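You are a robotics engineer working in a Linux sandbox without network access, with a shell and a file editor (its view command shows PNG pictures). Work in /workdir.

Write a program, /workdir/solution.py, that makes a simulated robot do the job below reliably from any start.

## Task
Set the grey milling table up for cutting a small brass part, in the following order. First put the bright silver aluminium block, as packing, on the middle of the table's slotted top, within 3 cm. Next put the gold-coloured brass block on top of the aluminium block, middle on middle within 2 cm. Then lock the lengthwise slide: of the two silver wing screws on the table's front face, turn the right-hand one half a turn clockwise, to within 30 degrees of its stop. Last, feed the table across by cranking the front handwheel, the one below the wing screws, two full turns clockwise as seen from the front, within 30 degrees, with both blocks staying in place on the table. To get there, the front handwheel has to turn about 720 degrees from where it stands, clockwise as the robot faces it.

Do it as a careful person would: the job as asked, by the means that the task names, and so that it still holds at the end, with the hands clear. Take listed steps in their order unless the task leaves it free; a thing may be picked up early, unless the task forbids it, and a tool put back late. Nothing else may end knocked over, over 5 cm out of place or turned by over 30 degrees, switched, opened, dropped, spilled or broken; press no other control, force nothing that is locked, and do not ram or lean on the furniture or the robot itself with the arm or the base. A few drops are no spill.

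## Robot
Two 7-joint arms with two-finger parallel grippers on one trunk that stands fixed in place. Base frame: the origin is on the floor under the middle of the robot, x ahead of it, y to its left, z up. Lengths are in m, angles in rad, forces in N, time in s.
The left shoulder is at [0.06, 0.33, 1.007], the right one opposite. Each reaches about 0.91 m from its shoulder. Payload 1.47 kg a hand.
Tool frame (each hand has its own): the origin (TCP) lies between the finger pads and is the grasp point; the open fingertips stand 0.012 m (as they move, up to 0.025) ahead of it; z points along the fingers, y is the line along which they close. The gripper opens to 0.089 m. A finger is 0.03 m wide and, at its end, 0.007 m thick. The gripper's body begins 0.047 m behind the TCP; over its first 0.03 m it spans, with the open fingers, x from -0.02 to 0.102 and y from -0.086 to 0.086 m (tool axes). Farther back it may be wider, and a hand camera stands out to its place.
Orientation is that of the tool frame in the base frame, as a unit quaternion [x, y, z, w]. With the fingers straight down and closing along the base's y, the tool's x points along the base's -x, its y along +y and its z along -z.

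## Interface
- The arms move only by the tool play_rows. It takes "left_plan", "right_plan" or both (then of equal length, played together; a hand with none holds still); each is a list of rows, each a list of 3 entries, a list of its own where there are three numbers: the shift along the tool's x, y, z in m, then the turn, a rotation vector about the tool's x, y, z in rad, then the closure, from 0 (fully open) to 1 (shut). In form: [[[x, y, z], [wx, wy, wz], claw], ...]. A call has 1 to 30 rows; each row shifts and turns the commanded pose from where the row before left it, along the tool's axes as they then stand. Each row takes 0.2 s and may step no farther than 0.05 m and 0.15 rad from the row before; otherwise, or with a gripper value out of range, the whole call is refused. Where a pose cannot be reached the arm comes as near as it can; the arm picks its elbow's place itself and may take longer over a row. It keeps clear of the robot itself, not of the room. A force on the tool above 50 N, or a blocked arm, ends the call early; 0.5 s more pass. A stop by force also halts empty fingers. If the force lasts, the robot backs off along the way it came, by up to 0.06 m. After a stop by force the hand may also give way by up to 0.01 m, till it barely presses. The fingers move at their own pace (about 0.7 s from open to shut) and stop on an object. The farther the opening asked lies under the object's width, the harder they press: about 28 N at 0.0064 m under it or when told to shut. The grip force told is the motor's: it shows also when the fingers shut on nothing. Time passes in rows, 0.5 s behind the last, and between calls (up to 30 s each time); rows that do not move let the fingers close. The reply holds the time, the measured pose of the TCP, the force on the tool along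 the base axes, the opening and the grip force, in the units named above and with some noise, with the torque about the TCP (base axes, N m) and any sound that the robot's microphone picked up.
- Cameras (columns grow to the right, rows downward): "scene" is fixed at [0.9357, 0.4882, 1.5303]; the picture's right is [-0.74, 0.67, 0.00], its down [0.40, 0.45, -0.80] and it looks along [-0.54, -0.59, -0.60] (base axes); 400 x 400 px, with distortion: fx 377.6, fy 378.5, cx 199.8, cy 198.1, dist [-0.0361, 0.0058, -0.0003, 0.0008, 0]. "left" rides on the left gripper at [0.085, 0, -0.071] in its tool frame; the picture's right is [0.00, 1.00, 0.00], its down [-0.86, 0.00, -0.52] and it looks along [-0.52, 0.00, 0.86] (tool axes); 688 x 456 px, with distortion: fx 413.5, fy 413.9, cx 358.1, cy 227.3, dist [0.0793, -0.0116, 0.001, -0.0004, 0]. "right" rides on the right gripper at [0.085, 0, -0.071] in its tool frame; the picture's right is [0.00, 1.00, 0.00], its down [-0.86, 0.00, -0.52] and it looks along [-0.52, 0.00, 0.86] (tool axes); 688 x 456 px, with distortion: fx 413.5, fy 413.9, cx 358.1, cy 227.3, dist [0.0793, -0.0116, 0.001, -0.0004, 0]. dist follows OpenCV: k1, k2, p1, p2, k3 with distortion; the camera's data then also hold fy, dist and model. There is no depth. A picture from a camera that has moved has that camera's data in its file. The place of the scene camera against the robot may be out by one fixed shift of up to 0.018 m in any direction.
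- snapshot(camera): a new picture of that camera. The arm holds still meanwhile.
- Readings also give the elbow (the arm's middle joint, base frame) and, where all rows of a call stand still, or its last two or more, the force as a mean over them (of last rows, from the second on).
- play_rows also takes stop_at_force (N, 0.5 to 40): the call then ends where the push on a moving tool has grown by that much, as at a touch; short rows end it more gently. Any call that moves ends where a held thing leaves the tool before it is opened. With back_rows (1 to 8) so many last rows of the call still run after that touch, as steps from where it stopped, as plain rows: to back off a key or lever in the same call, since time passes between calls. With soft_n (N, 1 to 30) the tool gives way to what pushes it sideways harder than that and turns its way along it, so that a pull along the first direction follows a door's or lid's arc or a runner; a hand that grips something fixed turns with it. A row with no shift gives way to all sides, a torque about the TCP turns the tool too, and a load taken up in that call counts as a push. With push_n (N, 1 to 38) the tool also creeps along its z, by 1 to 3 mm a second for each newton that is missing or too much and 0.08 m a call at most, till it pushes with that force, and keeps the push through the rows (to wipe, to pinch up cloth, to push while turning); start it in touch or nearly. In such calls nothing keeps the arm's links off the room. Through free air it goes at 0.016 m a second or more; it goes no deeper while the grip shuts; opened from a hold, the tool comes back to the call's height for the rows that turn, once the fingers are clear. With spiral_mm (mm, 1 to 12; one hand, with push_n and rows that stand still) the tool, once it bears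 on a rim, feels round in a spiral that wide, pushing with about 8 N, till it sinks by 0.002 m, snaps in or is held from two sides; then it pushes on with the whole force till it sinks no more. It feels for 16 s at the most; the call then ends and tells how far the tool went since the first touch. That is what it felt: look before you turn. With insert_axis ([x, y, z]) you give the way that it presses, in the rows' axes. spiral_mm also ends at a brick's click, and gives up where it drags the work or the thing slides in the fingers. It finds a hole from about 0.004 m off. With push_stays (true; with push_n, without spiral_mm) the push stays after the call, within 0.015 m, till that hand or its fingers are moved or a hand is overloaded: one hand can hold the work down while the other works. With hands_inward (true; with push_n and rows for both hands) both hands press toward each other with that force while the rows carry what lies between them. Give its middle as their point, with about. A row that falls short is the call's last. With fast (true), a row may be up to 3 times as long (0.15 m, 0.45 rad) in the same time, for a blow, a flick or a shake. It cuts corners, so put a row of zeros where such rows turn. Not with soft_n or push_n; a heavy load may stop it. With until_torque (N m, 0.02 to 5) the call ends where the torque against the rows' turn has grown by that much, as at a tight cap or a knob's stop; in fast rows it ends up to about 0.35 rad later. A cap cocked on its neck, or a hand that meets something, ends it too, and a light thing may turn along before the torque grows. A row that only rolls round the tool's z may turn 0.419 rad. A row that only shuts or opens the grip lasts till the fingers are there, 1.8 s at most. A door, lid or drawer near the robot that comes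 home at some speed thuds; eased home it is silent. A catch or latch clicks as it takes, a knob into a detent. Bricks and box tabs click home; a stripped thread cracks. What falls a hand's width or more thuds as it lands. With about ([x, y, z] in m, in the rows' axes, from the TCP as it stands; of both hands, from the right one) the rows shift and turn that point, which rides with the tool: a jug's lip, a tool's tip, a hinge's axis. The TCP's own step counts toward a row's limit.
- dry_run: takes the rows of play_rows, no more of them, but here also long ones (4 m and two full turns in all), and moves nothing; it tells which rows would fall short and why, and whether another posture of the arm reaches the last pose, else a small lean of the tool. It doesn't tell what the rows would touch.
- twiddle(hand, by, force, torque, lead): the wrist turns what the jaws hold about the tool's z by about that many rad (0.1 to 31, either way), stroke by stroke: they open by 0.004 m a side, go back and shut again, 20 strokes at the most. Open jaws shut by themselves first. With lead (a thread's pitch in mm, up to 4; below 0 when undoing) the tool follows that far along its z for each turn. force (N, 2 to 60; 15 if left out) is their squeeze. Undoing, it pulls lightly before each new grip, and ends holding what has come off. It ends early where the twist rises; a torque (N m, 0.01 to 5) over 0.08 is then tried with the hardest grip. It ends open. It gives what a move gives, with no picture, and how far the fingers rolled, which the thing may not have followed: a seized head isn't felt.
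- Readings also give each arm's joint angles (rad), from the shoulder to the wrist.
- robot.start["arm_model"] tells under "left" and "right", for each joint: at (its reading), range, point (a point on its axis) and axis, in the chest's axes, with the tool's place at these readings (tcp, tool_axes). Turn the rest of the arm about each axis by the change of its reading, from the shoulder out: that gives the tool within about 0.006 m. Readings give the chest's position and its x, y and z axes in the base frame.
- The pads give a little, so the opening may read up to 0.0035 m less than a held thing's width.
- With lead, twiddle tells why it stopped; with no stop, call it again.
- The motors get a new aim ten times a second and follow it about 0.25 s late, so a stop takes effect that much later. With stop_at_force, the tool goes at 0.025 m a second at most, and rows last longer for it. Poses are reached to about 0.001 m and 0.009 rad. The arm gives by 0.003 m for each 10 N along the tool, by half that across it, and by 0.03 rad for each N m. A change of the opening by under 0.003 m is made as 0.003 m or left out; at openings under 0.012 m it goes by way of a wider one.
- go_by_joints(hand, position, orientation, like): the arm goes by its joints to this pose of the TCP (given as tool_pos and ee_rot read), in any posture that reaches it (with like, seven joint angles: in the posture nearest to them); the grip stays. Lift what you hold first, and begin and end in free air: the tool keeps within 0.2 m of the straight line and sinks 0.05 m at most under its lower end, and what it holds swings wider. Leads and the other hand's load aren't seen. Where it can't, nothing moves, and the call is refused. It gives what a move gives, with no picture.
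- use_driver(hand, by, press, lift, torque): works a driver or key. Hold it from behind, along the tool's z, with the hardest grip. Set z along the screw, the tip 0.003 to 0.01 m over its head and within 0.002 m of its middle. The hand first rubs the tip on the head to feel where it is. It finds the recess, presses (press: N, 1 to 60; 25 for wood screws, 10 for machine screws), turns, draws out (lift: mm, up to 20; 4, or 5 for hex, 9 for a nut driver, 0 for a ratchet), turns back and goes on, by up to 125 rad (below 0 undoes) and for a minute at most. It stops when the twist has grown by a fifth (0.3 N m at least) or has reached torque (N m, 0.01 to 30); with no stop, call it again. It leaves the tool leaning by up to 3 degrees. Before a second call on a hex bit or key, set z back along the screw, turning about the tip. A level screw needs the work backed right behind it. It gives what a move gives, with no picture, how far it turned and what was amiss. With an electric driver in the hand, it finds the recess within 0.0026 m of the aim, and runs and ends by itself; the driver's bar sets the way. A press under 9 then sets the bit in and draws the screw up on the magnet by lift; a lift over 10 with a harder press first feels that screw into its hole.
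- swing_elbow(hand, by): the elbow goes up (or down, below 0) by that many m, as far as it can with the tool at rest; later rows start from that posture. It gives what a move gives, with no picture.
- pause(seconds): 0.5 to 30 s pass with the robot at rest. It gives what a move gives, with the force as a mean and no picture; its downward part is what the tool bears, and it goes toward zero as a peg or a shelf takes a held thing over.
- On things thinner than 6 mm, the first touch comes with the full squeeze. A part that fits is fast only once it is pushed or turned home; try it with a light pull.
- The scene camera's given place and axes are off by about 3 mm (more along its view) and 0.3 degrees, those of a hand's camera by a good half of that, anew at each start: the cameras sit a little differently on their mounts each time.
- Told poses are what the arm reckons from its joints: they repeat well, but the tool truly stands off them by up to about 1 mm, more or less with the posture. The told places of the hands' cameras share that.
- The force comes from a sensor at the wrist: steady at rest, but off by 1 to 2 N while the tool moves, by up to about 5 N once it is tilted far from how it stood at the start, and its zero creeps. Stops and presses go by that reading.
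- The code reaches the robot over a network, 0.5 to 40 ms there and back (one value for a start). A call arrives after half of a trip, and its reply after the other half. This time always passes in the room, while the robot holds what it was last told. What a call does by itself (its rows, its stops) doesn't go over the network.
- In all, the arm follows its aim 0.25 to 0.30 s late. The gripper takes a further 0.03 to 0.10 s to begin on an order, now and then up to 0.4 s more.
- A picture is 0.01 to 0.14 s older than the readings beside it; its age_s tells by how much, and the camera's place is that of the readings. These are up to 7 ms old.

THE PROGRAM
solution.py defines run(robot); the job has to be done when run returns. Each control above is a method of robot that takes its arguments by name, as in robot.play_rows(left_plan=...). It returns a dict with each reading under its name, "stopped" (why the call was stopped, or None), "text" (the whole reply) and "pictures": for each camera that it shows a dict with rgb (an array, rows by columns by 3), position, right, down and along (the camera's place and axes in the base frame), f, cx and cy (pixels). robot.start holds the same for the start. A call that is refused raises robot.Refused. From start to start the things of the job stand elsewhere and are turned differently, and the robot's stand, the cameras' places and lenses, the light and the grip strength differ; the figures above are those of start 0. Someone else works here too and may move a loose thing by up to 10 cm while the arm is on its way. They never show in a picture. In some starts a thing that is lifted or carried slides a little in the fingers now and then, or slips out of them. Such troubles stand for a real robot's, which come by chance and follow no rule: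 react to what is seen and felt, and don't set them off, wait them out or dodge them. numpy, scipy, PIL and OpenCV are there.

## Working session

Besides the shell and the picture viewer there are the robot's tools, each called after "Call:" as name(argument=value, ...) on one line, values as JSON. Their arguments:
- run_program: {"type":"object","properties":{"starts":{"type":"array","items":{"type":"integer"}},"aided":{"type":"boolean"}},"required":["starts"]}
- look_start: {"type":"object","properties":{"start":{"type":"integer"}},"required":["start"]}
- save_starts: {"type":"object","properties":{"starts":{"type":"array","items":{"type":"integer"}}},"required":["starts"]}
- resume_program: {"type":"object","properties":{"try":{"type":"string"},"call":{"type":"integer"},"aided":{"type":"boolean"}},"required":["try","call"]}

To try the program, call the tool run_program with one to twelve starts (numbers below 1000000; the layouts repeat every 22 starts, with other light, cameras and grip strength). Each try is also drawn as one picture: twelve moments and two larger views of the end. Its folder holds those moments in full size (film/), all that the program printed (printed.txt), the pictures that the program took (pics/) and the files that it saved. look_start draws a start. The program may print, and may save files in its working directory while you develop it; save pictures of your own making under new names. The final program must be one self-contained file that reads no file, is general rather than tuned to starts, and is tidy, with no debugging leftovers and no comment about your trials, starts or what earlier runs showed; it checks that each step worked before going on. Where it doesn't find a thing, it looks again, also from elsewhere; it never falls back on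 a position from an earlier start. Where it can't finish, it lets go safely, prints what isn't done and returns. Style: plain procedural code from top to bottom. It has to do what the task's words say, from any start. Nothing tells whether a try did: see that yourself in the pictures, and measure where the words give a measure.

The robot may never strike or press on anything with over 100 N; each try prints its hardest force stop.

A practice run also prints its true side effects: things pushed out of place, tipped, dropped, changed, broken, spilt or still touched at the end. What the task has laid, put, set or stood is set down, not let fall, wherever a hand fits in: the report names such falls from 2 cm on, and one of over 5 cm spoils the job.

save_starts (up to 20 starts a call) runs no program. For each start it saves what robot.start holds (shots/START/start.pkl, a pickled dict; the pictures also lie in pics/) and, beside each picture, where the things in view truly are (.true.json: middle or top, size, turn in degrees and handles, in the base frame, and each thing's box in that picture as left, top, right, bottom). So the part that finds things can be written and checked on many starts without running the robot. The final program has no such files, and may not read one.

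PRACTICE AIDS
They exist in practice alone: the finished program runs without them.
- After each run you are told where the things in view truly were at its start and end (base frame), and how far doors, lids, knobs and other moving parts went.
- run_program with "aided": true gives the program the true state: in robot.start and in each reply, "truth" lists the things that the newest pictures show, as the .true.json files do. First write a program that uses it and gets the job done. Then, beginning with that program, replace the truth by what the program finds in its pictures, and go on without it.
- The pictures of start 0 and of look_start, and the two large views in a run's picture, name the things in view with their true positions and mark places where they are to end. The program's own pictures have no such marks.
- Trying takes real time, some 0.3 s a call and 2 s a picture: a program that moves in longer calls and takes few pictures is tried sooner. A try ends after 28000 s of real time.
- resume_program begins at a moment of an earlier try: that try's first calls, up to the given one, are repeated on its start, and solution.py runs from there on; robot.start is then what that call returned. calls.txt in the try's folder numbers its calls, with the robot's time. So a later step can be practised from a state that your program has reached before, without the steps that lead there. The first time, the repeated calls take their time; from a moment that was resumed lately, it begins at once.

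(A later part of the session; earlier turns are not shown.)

```bash
cd /workdir && cat dev/part2.py
```

```text
# ---------------------------------------------------------------- moving

def leaning(yaw, tilt):
    """The fingers point down, tilted towards the direction yaw, with the camera on top."""
    return turned(Z, yaw) @ turned(Y, -tilt) @ np.diag([1.0, -1.0, -1.0])


def coned(slant, roll):
    """The fingers point at the machine's front, slanted off its normal; the hand lies towards spoke(roll)."""
    sine, cosine = np.sin(np.radians(slant)), np.cos(np.radians(slant))
    ahead, top = cosine * X - sine * spoke(roll), sine * X + cosine * spoke(roll)
    return np.stack([top, np.cross(ahead, top), ahead], 1)


def facing(target, rotation, distance):
    """The pose from which the hand's camera has the target at this distance."""
    return target - rotation @ (CAMERA + distance * SIGHT), rotation


def drawn_back(pose, distance):
    return pose[0] - distance * pose[1][:, 2], pose[1]


def raised(pose, height):
    return pose[0] + height * Z, pose[1]


def bearing(hand, point):
    """The direction from the hand's shoulder to the point."""
    offset = point - SHOULDERS[hand]
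    return np.degrees(np.arctan2(offset[1], offset[0]))


def pose_of(job, hand):
    return pose_in(job["readings"], hand)


def width_of(job, hand):
    return job["readings"][hand + "_gripper_width"]


def play(job, hand, rows, **options):
    """Play rows of (shift, turn) with the hand's present opening; False if they were stopped."""
    claw = float(np.clip(1 - job["opening"][hand] / FULL_OPENING, 0, 1))
    plan = [[list(map(float, shift)), list(map(float, turn)), claw] for shift, turn in rows]
    for first in range(0, len(plan), 30):
        job["readings"] = job["robot"].play_rows(**{hand + "_plan": plan[first:first + 30]}, **options)
        if job["readings"]["stopped"]:
            return False
    return True


def move(job, hand, poses, start=None, step=0.04, swing=0.13, **options):
    """Go through the poses in straight lines; False if stopped. A hand under load stands off its
    commanded pose, so there the caller gives that pose as start."""
    position, rotation = start or pose_of(job, hand)
    rows = []
    for goal, orientation in poses:
        turn = Rotation.from_matrix(rotation.T @ orientation).as_rotvec()
        count = int(max(np.linalg.norm(goal - position) / step, np.linalg.norm(turn) / swing)) + 1
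        for _ in range(count):
            rows.append((rotation.T @ (goal - position) / count, turn / count))
            rotation = rotation @ Rotation.from_rotvec(turn / count).as_matrix()
        position = goal
    return play(job, hand, rows, **options)


def is_at(job, hand, pose, tolerance):
    position, rotation = pose_of(job, hand)
    return (np.linalg.norm(position - pose[0]) < tolerance
            and Rotation.from_matrix(rotation.T @ pose[1]).magnitude() < 0.06)


def go(job, hand, poses):
    """A move through free air; True if the hand got there."""
    if not move(job, hand, poses):
        raise RuntimeError(f"the {hand} arm was stopped on its way: {job['readings']['stopped']}")
    return is_at(job, hand, poses[-1], 0.01)


def travel(job, hand, pose):
    """Go to the pose by way of a height that clears the machine and the blocks on it."""
    height = job["machine"][hand][2] + 0.11
    here = pose_of(job, hand)
    over = [raised(end, height - end[0][2]) for end in (here, pose) if end[0][2] < height - 0.005]
    return go(job, hand, over + [pose])


def take_posture(job, hand, pose):
    """Go by the joints to a pose close by, so that the arm is not left with its wrist straight or bent back."""
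    try:
        job["readings"] = job["robot"].go_by_joints(hand=hand, position=pose[0].tolist(), like=POSTURES[hand],
                                                    orientation=Rotation.from_matrix(pose[1]).as_quat().tolist())
    except job["robot"].Refused:
        return False
    return is_at(job, hand, pose, 0.01)


def line_up(job, hand, pose):
    """Take out what error is left at a pose."""
    for _ in range(2):
        if not is_at(job, hand, pose, 0.0007):
            go(job, hand, [pose])


def set_fingers(job, hand, opening):
    """Open or shut the fingers where the hand stands; returns the opening that they reach."""
    job["opening"][hand] = opening
    play(job, hand, [(np.zeros(3), np.zeros(3))] * 2)
    return width_of(job, hand)


def back_out(job, hand, opening, distance):
    set_fingers(job, hand, opening)
    move(job, hand, [drawn_back(pose_of(job, hand), distance)], step=0.015)


def look(job, hand):
    """A new view, as the camera's nominal place on its mount gives it. A picture is older than its
    readings, so the arm has to come to rest first."""
    job["readings"] = job["robot"].pause(seconds=0.6)
    picture = job["robot"].snapshot(camera=hand)["pictures"][hand]
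    return make_view(hand, picture, job["readings"])


def corrected(job, views):
    return [remounted(view, job["mount"][view["hand"]]) for view in views]


def look_from(job, hand, poses):
    job["opening"][hand] = FULL_OPENING
    views = []
    for pose in poses:
        travel(job, hand, pose)
        views.append(look(job, hand))
    return views


def update_machine(job, hand, views, slack=1e-5):
    """Measure the machine anew from one hand's views; True if its edges were found."""
    machine, mount, share = fit_machine(views, job["machine"][hand], job["mount"][hand], slack)
    if share > 0.6:
        job["machine"][hand], job["mount"][hand] = machine, mount
    return share > 0.6


def park(job, hand):
    travel(job, hand, (PARKING[hand], leaning(0, 40)))


def ready_hands(job):
    """Part the hands and roll each the way its wrist allows, so that its camera is on top."""
    for hand, side in (("left", 1), ("right", -1)):
        halfway = PARKING[hand] * [1, 0.75, 1], leaning(-90 * side, 0)
        if not go(job, hand, [halfway, (PARKING[hand], leaning(0, 40))]):
            raise RuntimeError(f"the {hand} hand could not turn round")


def find_machine(job, first_views):
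    """Find the machine, and set the right camera's error on its mount against it."""
    views = list(first_views.values())
    for place, yaw in (([0.42, -0.10, 1.20], 10), ([0.36, -0.25, 1.27], 0), ([0.36, 0.05, 1.27], 25)):
        go(job, "right", [(np.array(place), leaning(yaw, 55))])
        views.append(look(job, "right"))
        job["machine"]["right"] = guess_machine(views)
        own = [view for view in views if view["hand"] == "right"]
        if update_machine(job, "right", own, 0.001):
            own += look_from(job, "right", table_poses(job["machine"]["right"][:3]))
            if update_machine(job, "right", own, 0.001):
                job["machine"]["left"] = job["machine"]["right"]
                return
    raise RuntimeError("the milling table was not found")


# ---------------------------------------------------------------- stacking the blocks

def table_poses(middle):
    yaw = bearing("right", middle)
    return [facing(middle, leaning(yaw - 25, 48), 0.30), facing(middle, leaning(yaw + 18, 52), 0.28)]


def rests_for(name, on_top):
    """What may bear a block that is on top of the table, or down in front of the machine."""
    if not on_top:
        return [(BENCH_TOP, 0.0), (BOARD_TOP, 0.0)]
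    return [(0.0, size[2]) for size in ways_to_lie("aluminium")[:2] if name == "brass"] + [(0.0, 0.0)]


def score_of(job, name):
    return job["blocks"][name]["score"] if name in job["blocks"] else 0.0


def search_area(job, area):
    """Note which blocks an area holds. The brass one comes first, as it may lie on the other."""
    machine, blocks = job["machine"]["right"], job["blocks"]
    middle, on_top = on_table(machine, AREAS[area]), AREAS[area][2] == 0
    if on_top:
        views = look_from(job, "right", table_poses(middle))
        update_machine(job, "right", views)
    else:
        yaw = np.clip(bearing("right", middle), 5, 30)
        views = look_from(job, "right", [facing(middle, leaning(yaw - 27, 36), 0.34),
                                         facing(middle, leaning(yaw + 6, 52), 0.36)])
    views, machine = corrected(job, views), job["machine"]["right"]
    job["searched"].add(area)
    for name in ("brass", "aluminium"):
        brass = blocks.get("brass")
        if score_of(job, name) > CERTAIN:
            continue
        if brass and on_top and foot_of(brass)[2] > machine[2] + 0.01:
            block = find_packing(views, brass, foot_of(brass)[2] - machine[2])
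        else:
            unhidden = without(views, brass) if brass else views
            block = find_block(unhidden, machine, name, middle, 0.21, rests_for(name, on_top))
        if block and block["score"] > score_of(job, name):
            blocks[name] = block


def forget_blocks(job):
    job["blocks"].clear()
    job["searched"].clear()


def locate(job, name, first_area):
    """The block as last seen; if that is not known, look in one area first, and then all round.
    A faint match counts only once both the table and the bench have been searched."""
    for area in (first_area, *AREAS):
        if score_of(job, name) < (CERTAIN if area in ("table", "bench") else LIKELY) and area not in job["searched"]:
            search_area(job, area)
    if name not in job["blocks"]:
        raise RuntimeError(f"the {name} block was not found")
    return job["blocks"][name]


def foot_of(block):
    return block["centre"] - block["size"][2] / 2 * Z


def clearance(job, block, pose, opening):
    """The least distance of the hand from the machine and the other block, on its way in to the pose."""
    boxes = HAND_BOXES + [np.multiply(box, [1, side, 1]) for box in finger_boxes(opening) for side in (1, -1)]
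    hand = np.vstack([box_points(*box, 5) for box in boxes]) @ pose[1].T
    points = np.vstack([drawn_back(pose, distance)[0] + hand for distance in (0, 0.015, 0.03, 0.05, 0.07)])
    machine = job["machine"]["right"]
    solids = [(on_table(machine, np.add(low, high) / 2), machine[3], np.subtract(high, low)) for low, high in SOLIDS]
    solids += [(b["centre"], b["yaw"], b["size"]) for b in job["blocks"].values() if b["name"] != block["name"]]
    gaps = [np.max(np.abs((points - centre) @ turned(Z, yaw)) - size / 2, 1).min() for centre, yaw, size in solids]
    return min(gaps)


def holding_pose(foot, yaw, width, shift):
    """The hand's pose when it holds a block that stands at foot; its pads end just above that level."""
    rotation = leaning(yaw, 45)
    lowest = rotation @ [-0.016, 0, tip_length(width)]
    return foot + 0.006 * Z + shift * turned(Z, yaw) @ X - lowest, rotation


def choose_grasp(job, block):
    """The best way to take the block that is not known to fail. In a tight spot the hand may come
    askew, as the fingers straighten an oblong block when they shut on its long sides."""
    options = []
    for quarter, skew, shift, margin in itertools.product(range(4), range(-28, 29, 14), (0.0, -0.008), (0.022, 0.010)):
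        yaw = wrapped(block["yaw"] + 90 * quarter + skew)
        length, width = np.roll(block["size"][:2], quarter)
        opening = width * np.cos(np.radians(skew)) + length * np.sin(np.radians(abs(skew))) + margin
        awkward = abs(yaw - bearing("right", block["centre"]))
        if awkward < 75 and opening < FULL_OPENING and (skew == 0 or length > 1.4 * width):
            grasp = {"yaw": yaw, "width": width, "shift": shift, "opening": opening}
            grasp["pose"] = holding_pose(foot_of(block), yaw, width, shift)
            crowding = max(0.0, 0.0035 - clearance(job, block, grasp["pose"], grasp["opening"]))
            failures = sum(np.linalg.norm(grasp["pose"][0] - position) < 0.006 and abs(failed - opening) < 0.005
                           for position, failed in job["failed_grasps"])
            cost = ((awkward / 45) ** 2 + abs(skew) / 8 + 25 * width - 40 * shift - 40 * margin
                    + 800 * crowding + 3 * failures)
            options.append((cost, grasp))
    return min(options, key=lambda option: option[0])[1]


def hover_over(job, grasp):
    """Bring the open hand to where its way in to the grasp begins; True if it got there."""
    hover = drawn_back(grasp["pose"], 0.075)
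    job["opening"]["right"] = grasp["opening"]
    if not is_at(job, "right", hover, 0.03):
        above = raised(hover, max(job["machine"]["right"][2] + 0.16 - hover[0][2], 0.05))
        travel(job, "right", above)
        if take_posture(job, "right", above):
            take_posture(job, "right", hover)
        elif not is_at(job, "right", above, 0.03):
            return False
    return go(job, "right", [hover])


def pick_up(job, block):
    """Take hold of the block after a last look from close by; the grasp, or None if it came to nothing."""
    grasp = choose_grasp(job, block)
    for _ in range(3):
        if not hover_over(job, grasp):
            break
        block = follow_block(corrected(job, [look(job, "right")]), block)
        if not block:
            break
        grasp = choose_grasp(job, block)
        if is_at(job, "right", drawn_back(grasp["pose"], 0.075), 0.005):
            job["opening"]["right"] = grasp["opening"]
            move(job, "right", [drawn_back(grasp["pose"], 0.06), grasp["pose"]], step=0.005, stop_at_force=8)
            arrived = is_at(job, "right", grasp["pose"], 0.007)
            if arrived and abs(set_fingers(job, "right", 0.0) - grasp["width"]) < 0.004:
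                return dict(grasp, origin=foot_of(block))
            back_out(job, "right", grasp["opening"], 0.07)
            break
    job["failed_grasps"].append((grasp["pose"][0], grasp["opening"]))
    return None


def still_holds(job, grasp):
    return abs(width_of(job, "right") - grasp["width"]) < 0.005


def carry(job, grasp, foot, yaw):
    """Lift the block and bring it to 3 cm over foot; True if it got there."""
    here = pose_of(job, "right")
    pose = holding_pose(foot + 0.03 * Z, yaw, grasp["width"], grasp["shift"])
    height = max(here[0][2] + 0.02, pose[0][2], job["machine"]["right"][2] + 0.07)
    move(job, "right", [raised(here, height - here[0][2]), raised(pose, height - pose[0][2]), pose], step=0.025)
    return still_holds(job, grasp) and is_at(job, "right", pose, 0.012)


def set_down(job, grasp):
    """Lower the block until it bears, and let go."""
    over = pose_of(job, "right")
    if move(job, "right", [raised(over, -0.022)], step=0.004, stop_at_force=5):
        move(job, "right", [raised(over, -0.037)], step=0.0015, stop_at_force=4)
    set_fingers(job, "right", grasp["opening"])
    go(job, "right", [raised(drawn_back(pose_of(job, "right"), 0.03), 0.03)])


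def transfer(job, block, goal, packing=None):
    """Move a block so that it stands at goal. If that is on the packing, see first that the packing is
    still there. A block that can't go to its goal is put back."""
    grasp = pick_up(job, block)
    forget_blocks(job)
    if not grasp:
        return
    yaw, clear = bearing("right", goal), True
    if packing:
        yaw += 25
        clear = carry(job, grasp, goal + 0.005 * Z - 0.11 * turned(Z, yaw) @ X, yaw)
        views = corrected(job, [look(job, "right")])
        clear = clear and convincing(views, refine_block(views, packing, 0.001))
    if clear and carry(job, grasp, goal, yaw):
        set_down(job, grasp)
    elif set_fingers(job, "right", 0.0) > 0.005:
        if not carry(job, grasp, grasp["origin"], grasp["yaw"]) and still_holds(job, grasp):
            raise RuntimeError("a block could neither be carried to its place nor put back")
        set_down(job, grasp)
    else:
        set_fingers(job, "right", grasp["opening"])


def apart(a, b):
    return np.linalg.norm((a - b)[:2])


def stack_blocks(job, first_area):
    """Look, and move one block at a time, until both are seen to lie as asked."""
    forget_blocks(job)
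    for _ in range(12):
        aluminium = locate(job, "aluminium", first_area)
        machine, brass = job["machine"]["right"], job["blocks"].get("brass")
        rest = foot_of(aluminium) + aluminium["size"][2] * Z
        laden = brass and abs(foot_of(brass)[2] - rest[2]) < 0.004 and apart(brass["centre"], rest) < 0.04
        on_top = abs(foot_of(aluminium)[2] - machine[2]) < 0.004
        placed = on_top and apart(rest, machine[:3]) < (0.025 if laden else 0.015)
        if placed and laden and apart(brass["centre"], rest) < 0.013:
            print(f"Blocks stacked: aluminium {1000 * apart(rest, machine[:3]):.0f} mm off the table's middle, "
                  f"brass {1000 * apart(brass['centre'], rest):.0f} mm off the aluminium's.")
            return
        if placed:
            transfer(job, locate(job, "brass", "bench"), rest, aluminium)
        elif laden or (brass and apart(brass["centre"], machine[:3]) < 0.07):
            spare = [on_table(machine, [-0.025, side * 0.12, 0.0]) for side in (-1, 1)]
            transfer(job, brass, max(spare, key=lambda spot: apart(spot, rest)))
        else:
            transfer(job, aluminium, machine[:3])
        first_area = "table"
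    raise RuntimeError("the blocks could not be stacked")


# ---------------------------------------------------------------- the wing screw

def look_at_screw(job, higher=0):
    """Views of the screw from the right and from the front, from so many degrees higher up."""
    machine = job["machine"]["left"]
    target, frame = on_saddle(machine, SCREW + [-0.02, 0.02, 0]), turned(Z, machine[3])
    views = []
    for rotation, distance in ((coned(40, 135 - higher), 0.21), (leaning(0, 76 - higher), 0.22)):
        go(job, "left", [facing(target, frame @ rotation, distance + 0.002 * higher)])
        views.append(look(job, "left"))
    return views


def screw_angle(job, views):
    angle, score = wing_angle(corrected(job, views), job["machine"]["left"])
    if score < 0.55:
        angle, score = wing_angle(corrected(job, views + look_at_screw(job, 20)), job["machine"]["left"])
    if score < 0.55:
        raise RuntimeError("the wings of the right screw were not found")
    return angle


def at_screw(machine, roll, slant, depth, aside):
    """The pose with the fingertips this far before the saddle and aside from the screw's axis."""
    rotation = turned(Z, machine[3]) @ coned(slant, roll)
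    return drawn_back((on_saddle(machine, SCREW - depth * X + aside * spoke(roll)), rotation), 0.025)


def stroke(job, wings, last_roll):
    """One grip and turn of the screw, whose wings stand at that angle. The wheel keeps the hand out of
    the left side, so level wings are taken by their tips, and others by their flats, which bear more."""
    machine = job["machine"]["left"]
    by_tips = wings < 28
    if by_tips:
        hold, first_roll, last_roll, opening = (42, 0.016, 0.0), max(wings + 85, 78), 128, 0.044
    else:
        hold, first_roll = (34, 0.013, -0.005), np.clip(wings + 5, 82, 150)
        opening = 0.022 + 0.018 * abs(np.sin(np.radians(first_roll - wings)))
    pose = at_screw(machine, first_roll, *hold)
    job["opening"]["left"] = opening
    go(job, "left", [drawn_back(pose, 0.045), drawn_back(pose, 0.03)])
    line_up(job, "left", drawn_back(pose, 0.03))
    if move(job, "left", [pose], step=0.004, stop_at_force=10):
        width = set_fingers(job, "left", 0.0)
        if width > 0.016:
            last_roll = 128
        if width > 0.002 and last_roll > first_roll:
            path = [at_screw(machine, roll, *hold) for roll in np.linspace(first_roll, last_roll, 26)[1:]]
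            if move(job, "left", path, start=pose, stop_at_force=30) and width < 0.016:
                move(job, "left", [at_screw(machine, last_roll - back, *hold) for back in (5, 10, 14)], start=path[-1])
        opening = width_of(job, "left") + 0.007
    back_out(job, "left", opening, 0.045)


def lock_slide(job, first_view):
    """Turn the right wing screw clockwise, stroke by stroke, until it is seen to be near its stop."""
    machine = job["machine"]["left"]
    above = facing(on_saddle(machine, SCREW + [0.02, 0.04, 0]), leaning(machine[3], 36), 0.30)
    travel(job, "left", above)
    take_posture(job, "left", above)
    views = [look(job, "left")] + look_at_screw(job)
    if not (update_machine(job, "left", [first_view] + views, 0.001)
            or update_machine(job, "left", views + look_at_screw(job, 20), 0.001)):
        raise RuntimeError("the machine's front was not found by the left camera")
    first = wrapped(screw_angle(job, views) - 70, 180) + 70
    done = 0.0
    for attempt in range(5):
        stroke(job, wrapped(first + done - 70, 180) + 70, min(178 + 3 * attempt, first + 200))
        views = look_at_screw(job)
        done += wrapped(screw_angle(job, views) - first - done - 70, 180) + 70
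        update_machine(job, "left", views)
        if done >= (158 if attempt < 3 else 153):
            print(f"Right wing screw turned by {done:.0f} degrees.")
            return
    raise RuntimeError(f"the right wing screw turned by only {done:.0f} degrees")


# ---------------------------------------------------------------- the handwheel

def grip_angle(job):
    """Where the crank's grip stands, from views from above and from the front."""
    machine = job["machine"]["left"]
    views = []
    for tilts, distance in (((30, 68), 0.22), ((42, 56), 0.27)):
        job["opening"]["left"] = FULL_OPENING
        for tilt in tilts:
            go(job, "left", [facing(on_foot(machine, CRANK), leaning(machine[3], tilt), distance)])
            views.append(look(job, "left"))
        angle, score = crank_angle(corrected(job, views), machine)
        if score > 0.45:
            return angle
    raise RuntimeError("the crank of the front wheel was not found")


def at_crank(machine, angle):
    return drawn_back((on_foot(machine, CRANK + CRANK_RADIUS * spoke(angle)), leaning(machine[3], 48)), 0.008)


def wind(job, angle, by):
    """Take the crank's grip at this angle and turn the wheel by so much; how far the hand got with it."""
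    machine = job["machine"]["left"]
    pose = at_crank(machine, angle)
    job["opening"]["left"] = 0.036
    go(job, "left", [raised(drawn_back(pose, 0.06), 0.03), drawn_back(pose, 0.04)])
    line_up(job, "left", drawn_back(pose, 0.04))
    done = 0.0
    if move(job, "left", [pose], step=0.005, stop_at_force=10):
        set_fingers(job, "left", 0.0)
        while abs(by - done) > 0.1 and abs(width_of(job, "left") - 2 * GRIP_RADIUS) < 0.004:
            part = np.clip(by - done, -120, 120)
            path = [at_crank(machine, angle + done + turn) for turn in np.linspace(0, part, 15)[1:]]
            if not move(job, "left", path, start=pose, stop_at_force=30):
                break
            pose, done = path[-1], done + part
    back_out(job, "left", 0.036, 0.07)
    return done


def feed_across(job):
    """Crank the front wheel two turns clockwise, and make up what the pictures show to be missing."""
    first = grip_angle(job)
    done = 0.0
    for _ in range(4):
        done += wind(job, first + done, 720 - done)
        done += wrapped(grip_angle(job) - first - done)
        if abs(done - 720) < 12:
            print(f"Front wheel turned by {done:.0f} degrees.")
            job["machine"]["right"] = job["machine"]["right"] + FEED * np.array([1, 0, 0, 0, -1, 0])
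            return
    raise RuntimeError(f"the front wheel turned by {done:.0f} degrees instead of 720")


# ---------------------------------------------------------------- the job

def let_go(job):
    """Set down or release whatever a hand still holds, and lift the hands clear."""
    for hand in ("left", "right"):
        if job["opening"][hand] == 0.0:
            if hand == "right" and width_of(job, hand) > 0.005:
                move(job, hand, [raised(pose_of(job, hand), -0.2)], step=0.004, stop_at_force=5)
            back_out(job, hand, FULL_OPENING if hand == "right" else width_of(job, hand) + 0.008, 0.045)
        here = pose_of(job, hand)
        if here[0][2] < PARKING[hand][2] - 0.05:
            move(job, hand, [raised(here, 0.1)], step=0.02)


def run(robot):
    """The right hand stacks the blocks; the left hand works the wing screw and the handwheel."""
    job = {"robot": robot, "readings": robot.start, "machine": {}, "searched": set(), "blocks": {}, "failed_grasps": [],
           "opening": {"left": FULL_OPENING, "right": FULL_OPENING},
           "mount": {"left": np.zeros(6), "right": np.zeros(6)}}
    first_views = {hand: make_view(hand, robot.start["pictures"][hand], robot.start) for hand in ("left", "right")}
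    to_do = ["stack the blocks", "lock the slide", "feed the table across", "check the blocks"]
    try:
        ready_hands(job)
        find_machine(job, first_views)
        stack_blocks(job, "bench")
        to_do.pop(0)
        park(job, "right")
        lock_slide(job, first_views["left"])
        to_do.pop(0)
        feed_across(job)
        to_do.pop(0)
        park(job, "left")
        stack_blocks(job, "table")
        park(job, "right")
    except (RuntimeError, ValueError, robot.Refused) as trouble:
        print(f"Stopped: {trouble}. Not done: {', '.join(to_do)}.")
        let_go(job)
```

```bash
cd /workdir && cat runs/023_start1007/calls.txt | tail -70; cat runs/023_start1007/printed.txt; ls runs/023_start1007
```

```text
1 5.8 s play_rows
2 11.6 s play_rows
3 13.9 s play_rows
4 15.0 s pause
5 15.0 s snapshot
6 20.3 s play_rows
7 21.4 s pause
8 21.4 s snapshot
9 23.3 s play_rows
10 24.4 s pause
11 24.4 s snapshot
12 27.1 s play_rows
13 28.2 s pause
14 28.2 s snapshot
15 30.2 s play_rows
16 31.3 s pause
17 31.3 s snapshot
18 34.2 s play_rows
19 35.0 s go_by_joints
20 36.5 s go_by_joints
21 37.2 s play_rows
22 38.4 s pause
23 38.4 s snapshot
24 42.3 s play_rows
25 43.6 s play_rows
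26 48.1 s play_rows
27 49.9 s play_rows
28 52.2 s play_rows
29 53.4 s play_rows
30 54.5 s play_rows
31 56.0 s play_rows
32 57.1 s pause
33 57.1 s snapshot
34 59.0 s play_rows
35 60.1 s pause
36 60.1 s snapshot
37 63.5 s play_rows
38 64.6 s pause
39 64.6 s snapshot
40 66.5 s play_rows
41 67.7 s pause
42 67.7 s snapshot
43 70.4 s play_rows
44 71.3 s go_by_joints
45 72.6 s go_by_joints
46 73.3 s play_rows
47 74.4 s pause
48 74.4 s snapshot
49 78.6 s play_rows
50 79.9 s play_rows
51 84.0 s play_rows
52 85.1 s pause
53 85.1 s snapshot
54 87.7 s play_rows
55 89.4 s play_rows
56 90.1 s play_rows
57 94.0 s play_rows
58 95.4 s play_rows
59 96.9 s play_rows
60 98.7 s play_rows
Stopped: a block could neither be carried to its place nor put back. Not done: stack the blocks, lock the slide, feed the table across, check the blocks.
calls.txt
film
film.png
pics
printed.txt
solution.py
```

```bash
cd /workdir && cat dev/build.sh dev/shim.py dev/kin.py dev/mkinj.py; sed -n 1,120p dev/part1.py
```

```text
#!/bin/bash
cd /workdir; cat dev/part1.py dev/part2.py > dev/full.py
if [ "$1" = final ]; then cp dev/full.py solution.py; else cat dev/full.py dev/shim.py > solution.py; fi
python -m pyflakes dev/full.py 2>/dev/null; python -c "import ast;ast.parse(open('solution.py').read())"


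# ---- development logging
import time as _time, pickle as _pickle
_LOG=open('log.txt','w'); _T={}
def _log(*a): print(*a,file=_LOG,flush=True)
def _short(x):
    if isinstance(x,dict) and 'centre' in x:
        t=_T.get(x['name']+' block'); e='' if t is None else f" TRUE e{np.round((x['centre']-t['centre'])*1e3,1).tolist()} tilt {t.get('tilt')}"
        return f"{x['name']} {np.round(x['centre'],4).tolist()} yaw {x['yaw']:.0f} h {x['size'][2]} sc {x.get('score',0):.2f}"+e
    if isinstance(x,dict): return str({k:_short(v) for k,v in x.items() if k!='pose'})
    if isinstance(x,tuple): return ' '.join(_short(v) for v in x)
    if isinstance(x,(np.ndarray,float)): return str(np.round(x,4).tolist())
    return str(x)
def _wrap(n):
    f=globals()[n]
    def g(*a,**k):
        t=_time.process_time(); r=f(*a,**k); _log('  >',n,[x for x in a if isinstance(x,str)] or '',_short(r),f'({_time.process_time()-t:.1f}s)'); return r
    globals()[n]=g
for _n in ('guess_machine','fit_machine','find_block','find_packing','follow_block','choose_grasp','pick_up','wing_angle','crank_angle','wind'): _wrap(_n)
_refine=refine_block
def refine_block(views,block,stride=0.003):
    r=_refine(views,block,stride)
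    if stride==0.001: _log('  > refine',_short(r),'share %.2f'%colour_share(views,r))
    return r
class _Proxy:
    def __init__(s,r): s.r=r; s.start=r.start; s.Refused=r.Refused; s.n=0; s.last=r.start; s.truth(r.start); s.dump=[]
    def truth(s,r):
        if isinstance(r.get('truth'),list):
            for t in r['truth']: _T[t['name']]=t
    def play_rows(s,**k):
        r=s.r.play_rows(**k); s.n+=1; s.last=r; h='left' if 'left_plan' in k else 'right'
        extra=[l for l in r['text'].split('\n') if not l.startswith(('t:','left_','right_','right joints','left joints','chest'))]
        _log(s.n,f"t{r['t']}",h[0],len(k[h+'_plan']),'p',r[h+'_tool_pos'],'F',r[h+'_contact_force'],'Tx',r[h+'_ft_torque'][0],'w',r[h+'_gripper_width'],r[h+'_grip_force'],'q',np.round(r[h+'_joint angles'],1).tolist(),(r['stopped'] or '')[:75],[e[:160] for e in extra if e!=r['stopped']] or '')
        return r
    def go_by_joints(s,**k):
        h=k['hand']
        try: r=s.r.go_by_joints(**k)
        except s.Refused as e: _log('REFUSED',e); raise
        s.n+=1; s.last=r; _log(s.n,f"t{r['t']}",h[0],'joints p',r[h+'_tool_pos'],'want',np.round(k['position'],4).tolist(),'q',np.round(r[h+'_joint angles'],1).tolist(),r['stopped'] or ''); return r
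    def pause(s,**k):
        r=s.r.pause(**k); s.n+=1; d=[np.round(1e3*np.linalg.norm(np.subtract(r[h+'_tool_pos'],s.last[h+'_tool_pos'])),1) for h in('left','right')]+[np.round(1e3*(Rotation.from_quat(r[h+'_ee_rot']).inv()*Rotation.from_quat(s.last[h+'_ee_rot'])).magnitude(),1) for h in('left','right')]
        s.last=r; s.moved=[float(x) for x in d]; return r
    def snapshot(s,**k):
        r=s.r.snapshot(**k); s.n+=1; s.truth(r); _log(s.n,'snap',k['camera'],{n[:6]:(t.get('now') if 'now' in t else t['centre']) for n,t in _T.items() if n in('aluminium block','brass block','right wing screw','front handwheel')} or '','settled',s.moved,'age',r['pictures'][k['camera']].get('age_s'))
        s.dump.append((s.n,k['camera'],{a:b for a,b in s.last.items() if a not in('pictures','truth','arm_model')})); _pickle.dump(s.dump,open('snaps.pkl','wb'))
        return r
_run=run
def run(robot): _run(_Proxy(robot))
import sys,pickle; sys.path.insert(0,'/workdir/dev')
from full import *
np.set_printoptions(precision=2,suppress=True,linewidth=200)
D=pickle.load(open('/workdir/shots/0/start.pkl','rb'))
def fk(hand,q):
    m=D['arm_model'][hand]; R=np.eye(3); t=np.zeros(3); pts=[]
    for a,p,ax,qi in zip(m['at'],m['point'],m['axis'],q):
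        pts.append(R@np.array(p)+t+[0,0,1.007])
        r=Rotation.from_rotvec(unit(np.array(ax))*(qi-a)).as_matrix(); p=np.array(p)
        t=t+R@(p-r@p); R=R@r
    return R@np.array(m['tcp'])+t+[0,0,1.007],R@np.array(m['tool_axes']).T,pts
def ik(hand,pose,q0,w=0.003,fix=None):
    lo,hi=np.array(D['arm_model'][hand]['range']).T
    def f(q):
        p,R,pts=fk(hand,q); e=[*(p-pose[0])*3,*Rotation.from_matrix(R.T@pose[1]).as_rotvec(),*(w*(q-q0))]
        if fix: e.append(fix(q,pts))
        return e
    r=least_squares(f,np.clip(q0,lo+1e-3,hi-1e-3),bounds=(lo,hi)); return r.x,np.linalg.norm(r.fun[:6])
def swivel(hand,pts):
    s=SHOULDERS[hand]; u=unit(pts[4]-s); e=pts[3]-s; up=unit(Z-u*u[2]); out=np.cross(u,up)
    return np.degrees(np.arctan2(e@out,e@up))
if __name__=='__main__':
  for name,pose in (('place far',holding_pose(np.array([.765,.097,1.045]),31,.04,0)),('place near',holding_pose(np.array([.715,-.003,1.045]),27,.04,0)),
     ('pick17',holding_pose(np.array([.551,-.098,.88]),30,.04,0)),('hover17',drawn_back(holding_pose(np.array([.551,-.098,.88]),30,.04,0),.075)),('pick1',holding_pose(np.array([.512,-.165,.88]),22,.04,0)),('pick4',holding_pose(np.array([.51,-.2,.88]),0,.04,0)),('pickb',holding_pose(np.array([.554,-.02,.88]),0,.025,0)),('pickb90',holding_pose(np.array([.577,-.04,.88]),90,.025,0))):
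    print(name)
    for sw in (0,30,60,90):
        out=[]
        for q0 in ([-.3,.7,1.2,1.8,-1.2,.8,.6],[0.3,0,0,2,0,.8,0],[-1.5,1,1.7,2.6,-1.9,.7,1.2],[-2,-.2,2.2,2.4,-1.1,-.4,1.]):
            q,e=ik('right',pose,np.array(q0),0.001,lambda q,pts:(swivel('right',pts)-sw)*0.01)
            s=round(swivel('right',fk('right',q)[2]))
            if e<1e-3 and abs(s-sw)<3 and all(abs(q[5]-o[5])>0.05 for o in out): out.append(q)
        print('  ',sw,*out)
import sys,json,pickle,numpy as np
sc=eval(sys.argv[1]); out={}
for s,v in sc.items():
    d=pickle.load(open(f'/workdir/shots/{s}/start.pkl','rb'))
    out[json.dumps(np.round(d['left_tool_pos'],3).tolist())]=v
assert len(out)==len(sc)
open('/workdir/solution.py','w').write(open('/workdir/dev/full.py').read()+open('/workdir/dev/shim.py').read()+open('/workdir/dev/inject.py').read().replace('SCENARIOS',repr(out)))
"""Set the milling table up: stack the two blocks, lock the slide, crank the cross feed.

Lengths are in metres and angles in degrees. The machine's frame has its origin on the
middle of the slotted top, x from the front to the back, y to the left and z up.
"""
import itertools

import cv2
import numpy as np
from scipy.ndimage import gaussian_filter1d
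from scipy.optimize import least_squares
from scipy.spatial.transform import Rotation

X, Y, Z = np.eye(3)

# The machine's build, in its own frame, with both slides centred.
FRONT = -0.085
SLOTS = (-0.051, 0.0, 0.051)
SLOT_HALF = 0.0058
LAND_END = 0.175
POCKET_ENDS = (-0.2087, 0.2162)
BOARD_TOP = -0.097
BENCH_TOP = -0.132
PLATE = np.array([-0.1235, 0.0142, -0.0652])        # green bearing plate of the front wheel
PLATE_HALF = np.array([0.009, 0.0535, 0.0195])
PLATE_ROUNDING = 0.0024
SCREW = np.array([-0.0855, -0.0374, -0.0305])       # right wing screw, where it enters the saddle
WING = np.array([[-0.0105, 0.0076], [-0.0175, 0.0151], [-0.0200, 0.0164], [-0.0240, 0.0153],
                 [-0.0253, 0.0133], [-0.0240, 0.0099], [-0.0185, 0.0045]])   # along, from the axis
CRANK = np.array([-0.2195, 0.0142, -0.0656])        # the wheel's axis, level with the crank's grip
CRANK_RADIUS = 0.0332
GRIP_RADIUS = 0.008
FEED = 0.006                                        # how far two turns move the table

SOLIDS = [([-0.086, -0.225, -0.077], [0.086, 0.230, 0.0]),           # table and saddle
          ([-0.115, -0.115, -0.097], [0.086, 0.130, -0.058]),        # foot
          ([-0.133, -0.040, -0.086], [-0.085, 0.070, -0.014]),       # plate and wing screws
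          ([-0.195, -0.028, -0.108], [-0.133, 0.056, -0.024]),       # front wheel
          ([-0.245, -0.028, -0.108], [-0.195, 0.056, -0.024]),       # sweep of its crank
          ([-0.045, -0.400, -0.070], [0.045, -0.225, 0.020]),        # end wheel
          ([-0.121, -0.375, -0.132], [0.060, 0.290, -0.097])]        # boards

BLOCKS = {"aluminium": (0.060, 0.040, 0.030), "brass": (0.050, 0.025, 0.025)}
LIKELY, CERTAIN = 0.54, 0.62                        # how clearly a block's edges have to show
AREAS = {"table": (0.0, 0.0, 0.0), "bench": (-0.19, -0.19, BENCH_TOP),       # where to look for them
         "bench by the wheel": (-0.19, -0.02, BENCH_TOP), "right of the bench": (-0.19, -0.36, BENCH_TOP),
         "right of the table": (0.0, -0.14, 0.0), "left of the table": (0.0, 0.12, 0.0),
         "left of the bench": (-0.19, 0.15, BENCH_TOP)}

# The hand, in the tool's frame.
FULL_OPENING = 0.0889
CAMERA = np.array([0.085, 0.0, -0.071])
SIGHT = np.array([-0.39, 0.0, 0.92])                # a line of sight that passes above the fingers
HAND_BOXES = [([-0.030, -0.051, -0.160], [0.030, 0.051, -0.047]),    # body
              ([-0.057, -0.017, -0.122], [-0.030, 0.017, -0.083]),   # motor
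              ([0.030, -0.020, -0.100], [0.110, 0.020, -0.064])]     # camera
SHOULDERS = {"left": np.array([0.06, 0.33, 1.007]), "right": np.array([0.06, -0.33, 1.007])}
PARKING = {"left": np.array([0.38, 0.42, 1.23]), "right": np.array([0.38, -0.45, 1.23])}
POSTURES = {"left": [0.5, -0.1, -0.1, 1.8, -0.2, 0.9, 0.7],          # elbow out, wrist bent down
            "right": [-1.0, 0.9, 1.5, 2.2, -1.6, 0.8, 1.0]}


# ---------------------------------------------------------------- geometry

def turned(axis, degrees):
    return Rotation.from_rotvec(np.multiply.outer(np.radians(degrees), axis)).as_matrix()


def unit(vectors):
    return vectors / np.maximum(np.linalg.norm(vectors, axis=-1, keepdims=True), 1e-12)


def wrapped(angle, period=360):
    return (angle + period / 2) % period - period / 2


def spoke(angle):
    """A direction in the machine's front plane: 0 is left, and the angle grows clockwise."""
    return np.multiply.outer(np.cos(np.radians(angle)), Y) + np.multiply.outer(np.sin(np.radians(angle)), Z)


def on_table(machine, points):
    """Base-frame place of points that ride with the table. A machine is x, y, z, yaw and the
    offset of its foot from the table along x and y."""
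    return machine[:3] + np.asarray(points) @ turned(Z, machine[3]).T


def on_foot(machine, points):
    return on_table(machine, points + machine[4] * X + machine[5] * Y)


def on_saddle(machine, points):
    return on_table(machine, points + machine[5] * Y)


def tip_length(width):
    """How far the fingertips stand ahead of the TCP at this opening."""
    return np.sqrt(0.055 ** 2 - (width / 2 - 0.0105) ** 2) - 0.030


def finger_boxes(width):
    """Pad, backing and link of the finger on the tool's +y side, as opposite corners."""
    half, tip = width / 2, tip_length(width)
    knuckle = np.interp(width, [0, 0.04, FULL_OPENING], [0.051, 0.070, 0.086])
    return [([-0.016, half, tip - 0.042], [0.016, half + 0.007, tip]),
            ([-0.009, half, tip - 0.050], [0.009, half + 0.013, tip - 0.011]),
            ([-0.014, half, tip - 0.080], [0.014, knuckle, tip - 0.052])]


def box_points(low, high, count=2):
    return np.array(list(itertools.product(*np.linspace(low, high, count).T)))


def level_grid(xs, ys):
    return np.stack(np.meshgrid(xs, ys, [0.0], indexing="ij"), -1)[:, :, 0]


# ---------------------------------------------------------------- pictures

def make_view(hand, picture, readings):
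```

View /workdir/runs/023_start1007/film.png

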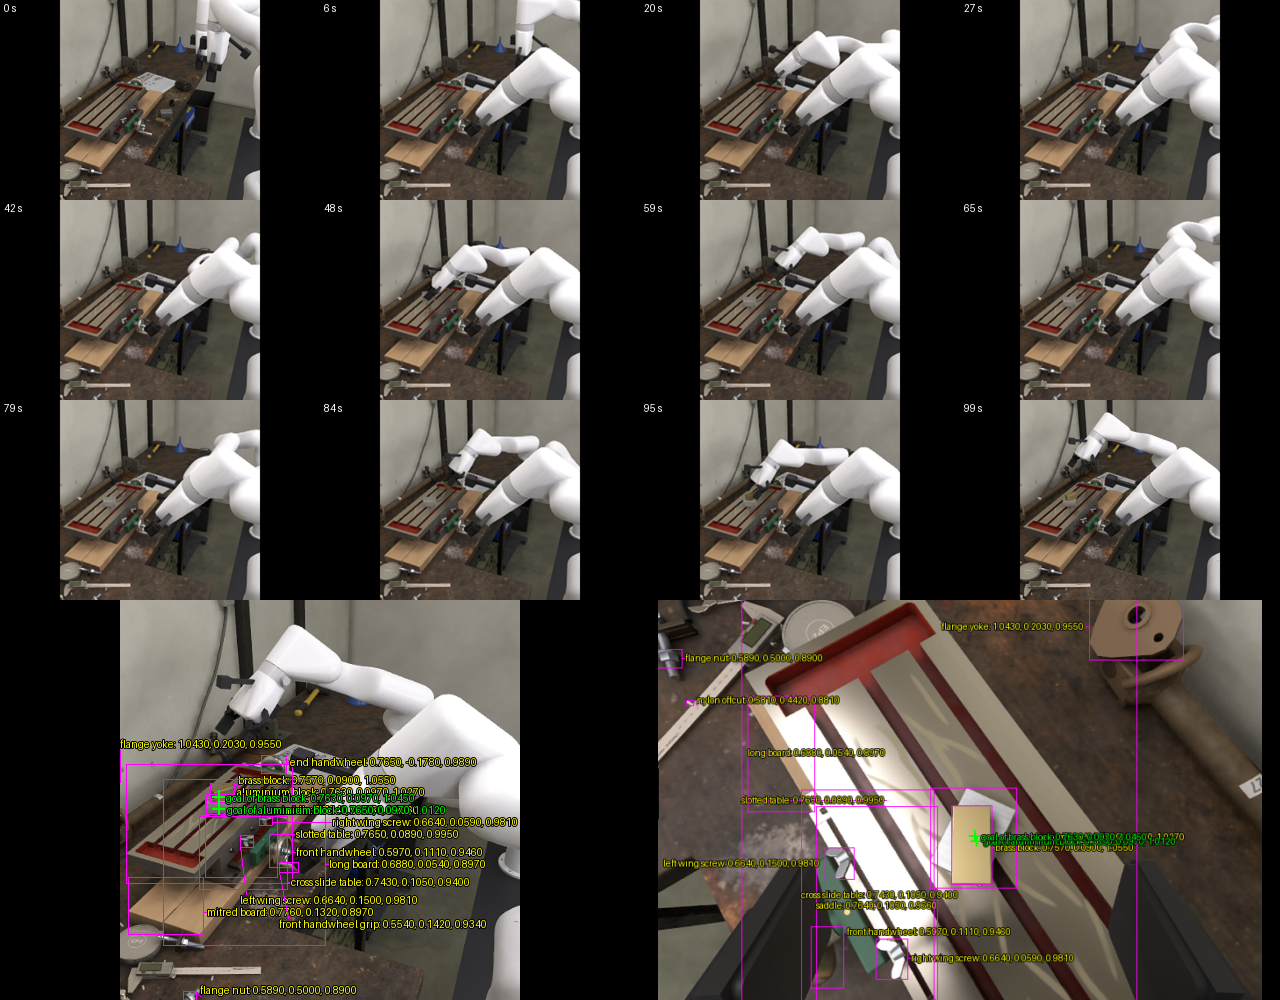

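```bash
cd /workdir && dev/build.sh && md5sum solution.py
```

```text
862f51a43c4f1eb25614895b4de76c61  solution.py
```

Call:
run_program(starts=[1007])

```text
start 1007: the program ran to its end; ended at 101 s after 60 calls; force stops 0; side effects: none; picture: runs/024_start1007/film.png
truly, at the start (base frame, m): aluminium block middle [0.551, -0.098, 0.895], turned -60.0 degrees; slotted table top top [0.765, 0.097, 1.012], turned -90.0 degrees; brass block middle [0.554, -0.021, 0.892], turned -90.0 degrees; right wing screw middle [0.664, 0.059, 0.981], turned to 0.0 degrees (shut 0.0, open 180.0); front handwheel middle [0.597, 0.111, 0.946], turned to -0.1 degrees (shut 0.0, open 360.0); steel bush middle [0.56, -0.21, 0.895], turned -90.0 degrees; front handwheel grip middle [0.554, 0.142, 0.934], turned to 0.0 degrees (shut 0.0, open 360.0); left wing screw middle [0.664, 0.15, 0.981], turned to 0.0 degrees (shut 0.0, open 180.0)
truly, at the end (base frame, m): aluminium block middle [0.764, 0.098, 1.027], turned -59.0 degrees; slotted table top top [0.765, 0.097, 1.012], turned -90.0 degrees; brass block middle [0.757, 0.091, 1.055], turned -34.0 degrees; right wing screw middle [0.664, 0.059, 0.981], turned to 0.0 degrees (shut 0.0, open 180.0); front handwheel middle [0.597, 0.111, 0.946], turned to -0.1 degrees (shut 0.0, open 360.0); slotted table middle [0.765, 0.089, 0.995], slid to -0.0 (shut -0.095, open 0.115); saddle middle [0.764, 0.105, 0.966], slid to -0.0 (shut -0.025, open 0.075); left wing screw middle [0.664, 0.15, 0.981], turned to 0.0 degrees (shut 0.0, open 180.0); cross slide table middle [0.743, 0.105, 0.94], turned -90.0 degrees; long board middle [0.688, 0.054, 0.897], turned -90.0 degrees; mitred board middle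 [0.776, 0.132, 0.897], turned -90.0 degrees; end handwheel middle [0.765, -0.178, 0.989], turned to 0.0 degrees (shut 0.0, open 360.0); front handwheel grip middle [0.554, 0.142, 0.934], turned to 0.0 degrees (shut 0.0, open 360.0); nylon offcut middle [0.581, 0.442, 0.881], turned -65.0 degrees; flange nut middle [0.589, 0.5, 0.89], turned 77.0 degrees; flange yoke middle [1.043, 0.203, 0.955], turned to -0.0 degrees (shut -25.0, open 25.0)
truly, parts that move: right wing screw turns from 0 (shut) to 180 (open) degrees: 0 at the start, 0 to 0 on the way, 0 at the end; front handwheel turns from 0 (shut) to 360 (open) degrees: -0.1 at the start, -0.1 to -0.1 on the way, -0.1 at the end; front handwheel grip turns from 0 (shut) to 360 (open) degrees: 0 at the start, 0 to 0 on the way, 0 at the end; left wing screw turns from 0 (shut) to 180 (open) degrees: 0 at the start, 0 to 0 on the way, 0 at the end; short bolt's clamp plate slides from 0 (shut) to 66 (open) mm: 11 at the start, 11 to 11 on the way, 11 at the end; long bolt's clamp plate slides from 0 (shut) to 76 (open) mm: 31.5 at the start, 31.5 to 31.6 on the way, 31.6 at the end; end handwheel turns from 0 (shut) to 360 (open) degrees: 0 at the start, 0 to 0 on the way, 0 at the end; slotted table slides from -95 (shut) to 115 (open) mm: -0 at the start, -0 to -0 on the way, -0 at the end
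Stopped: a block could neither be carried to its place nor put back. Not done: stack the blocks, lock the slide, feed the table across, check the blocks.
```

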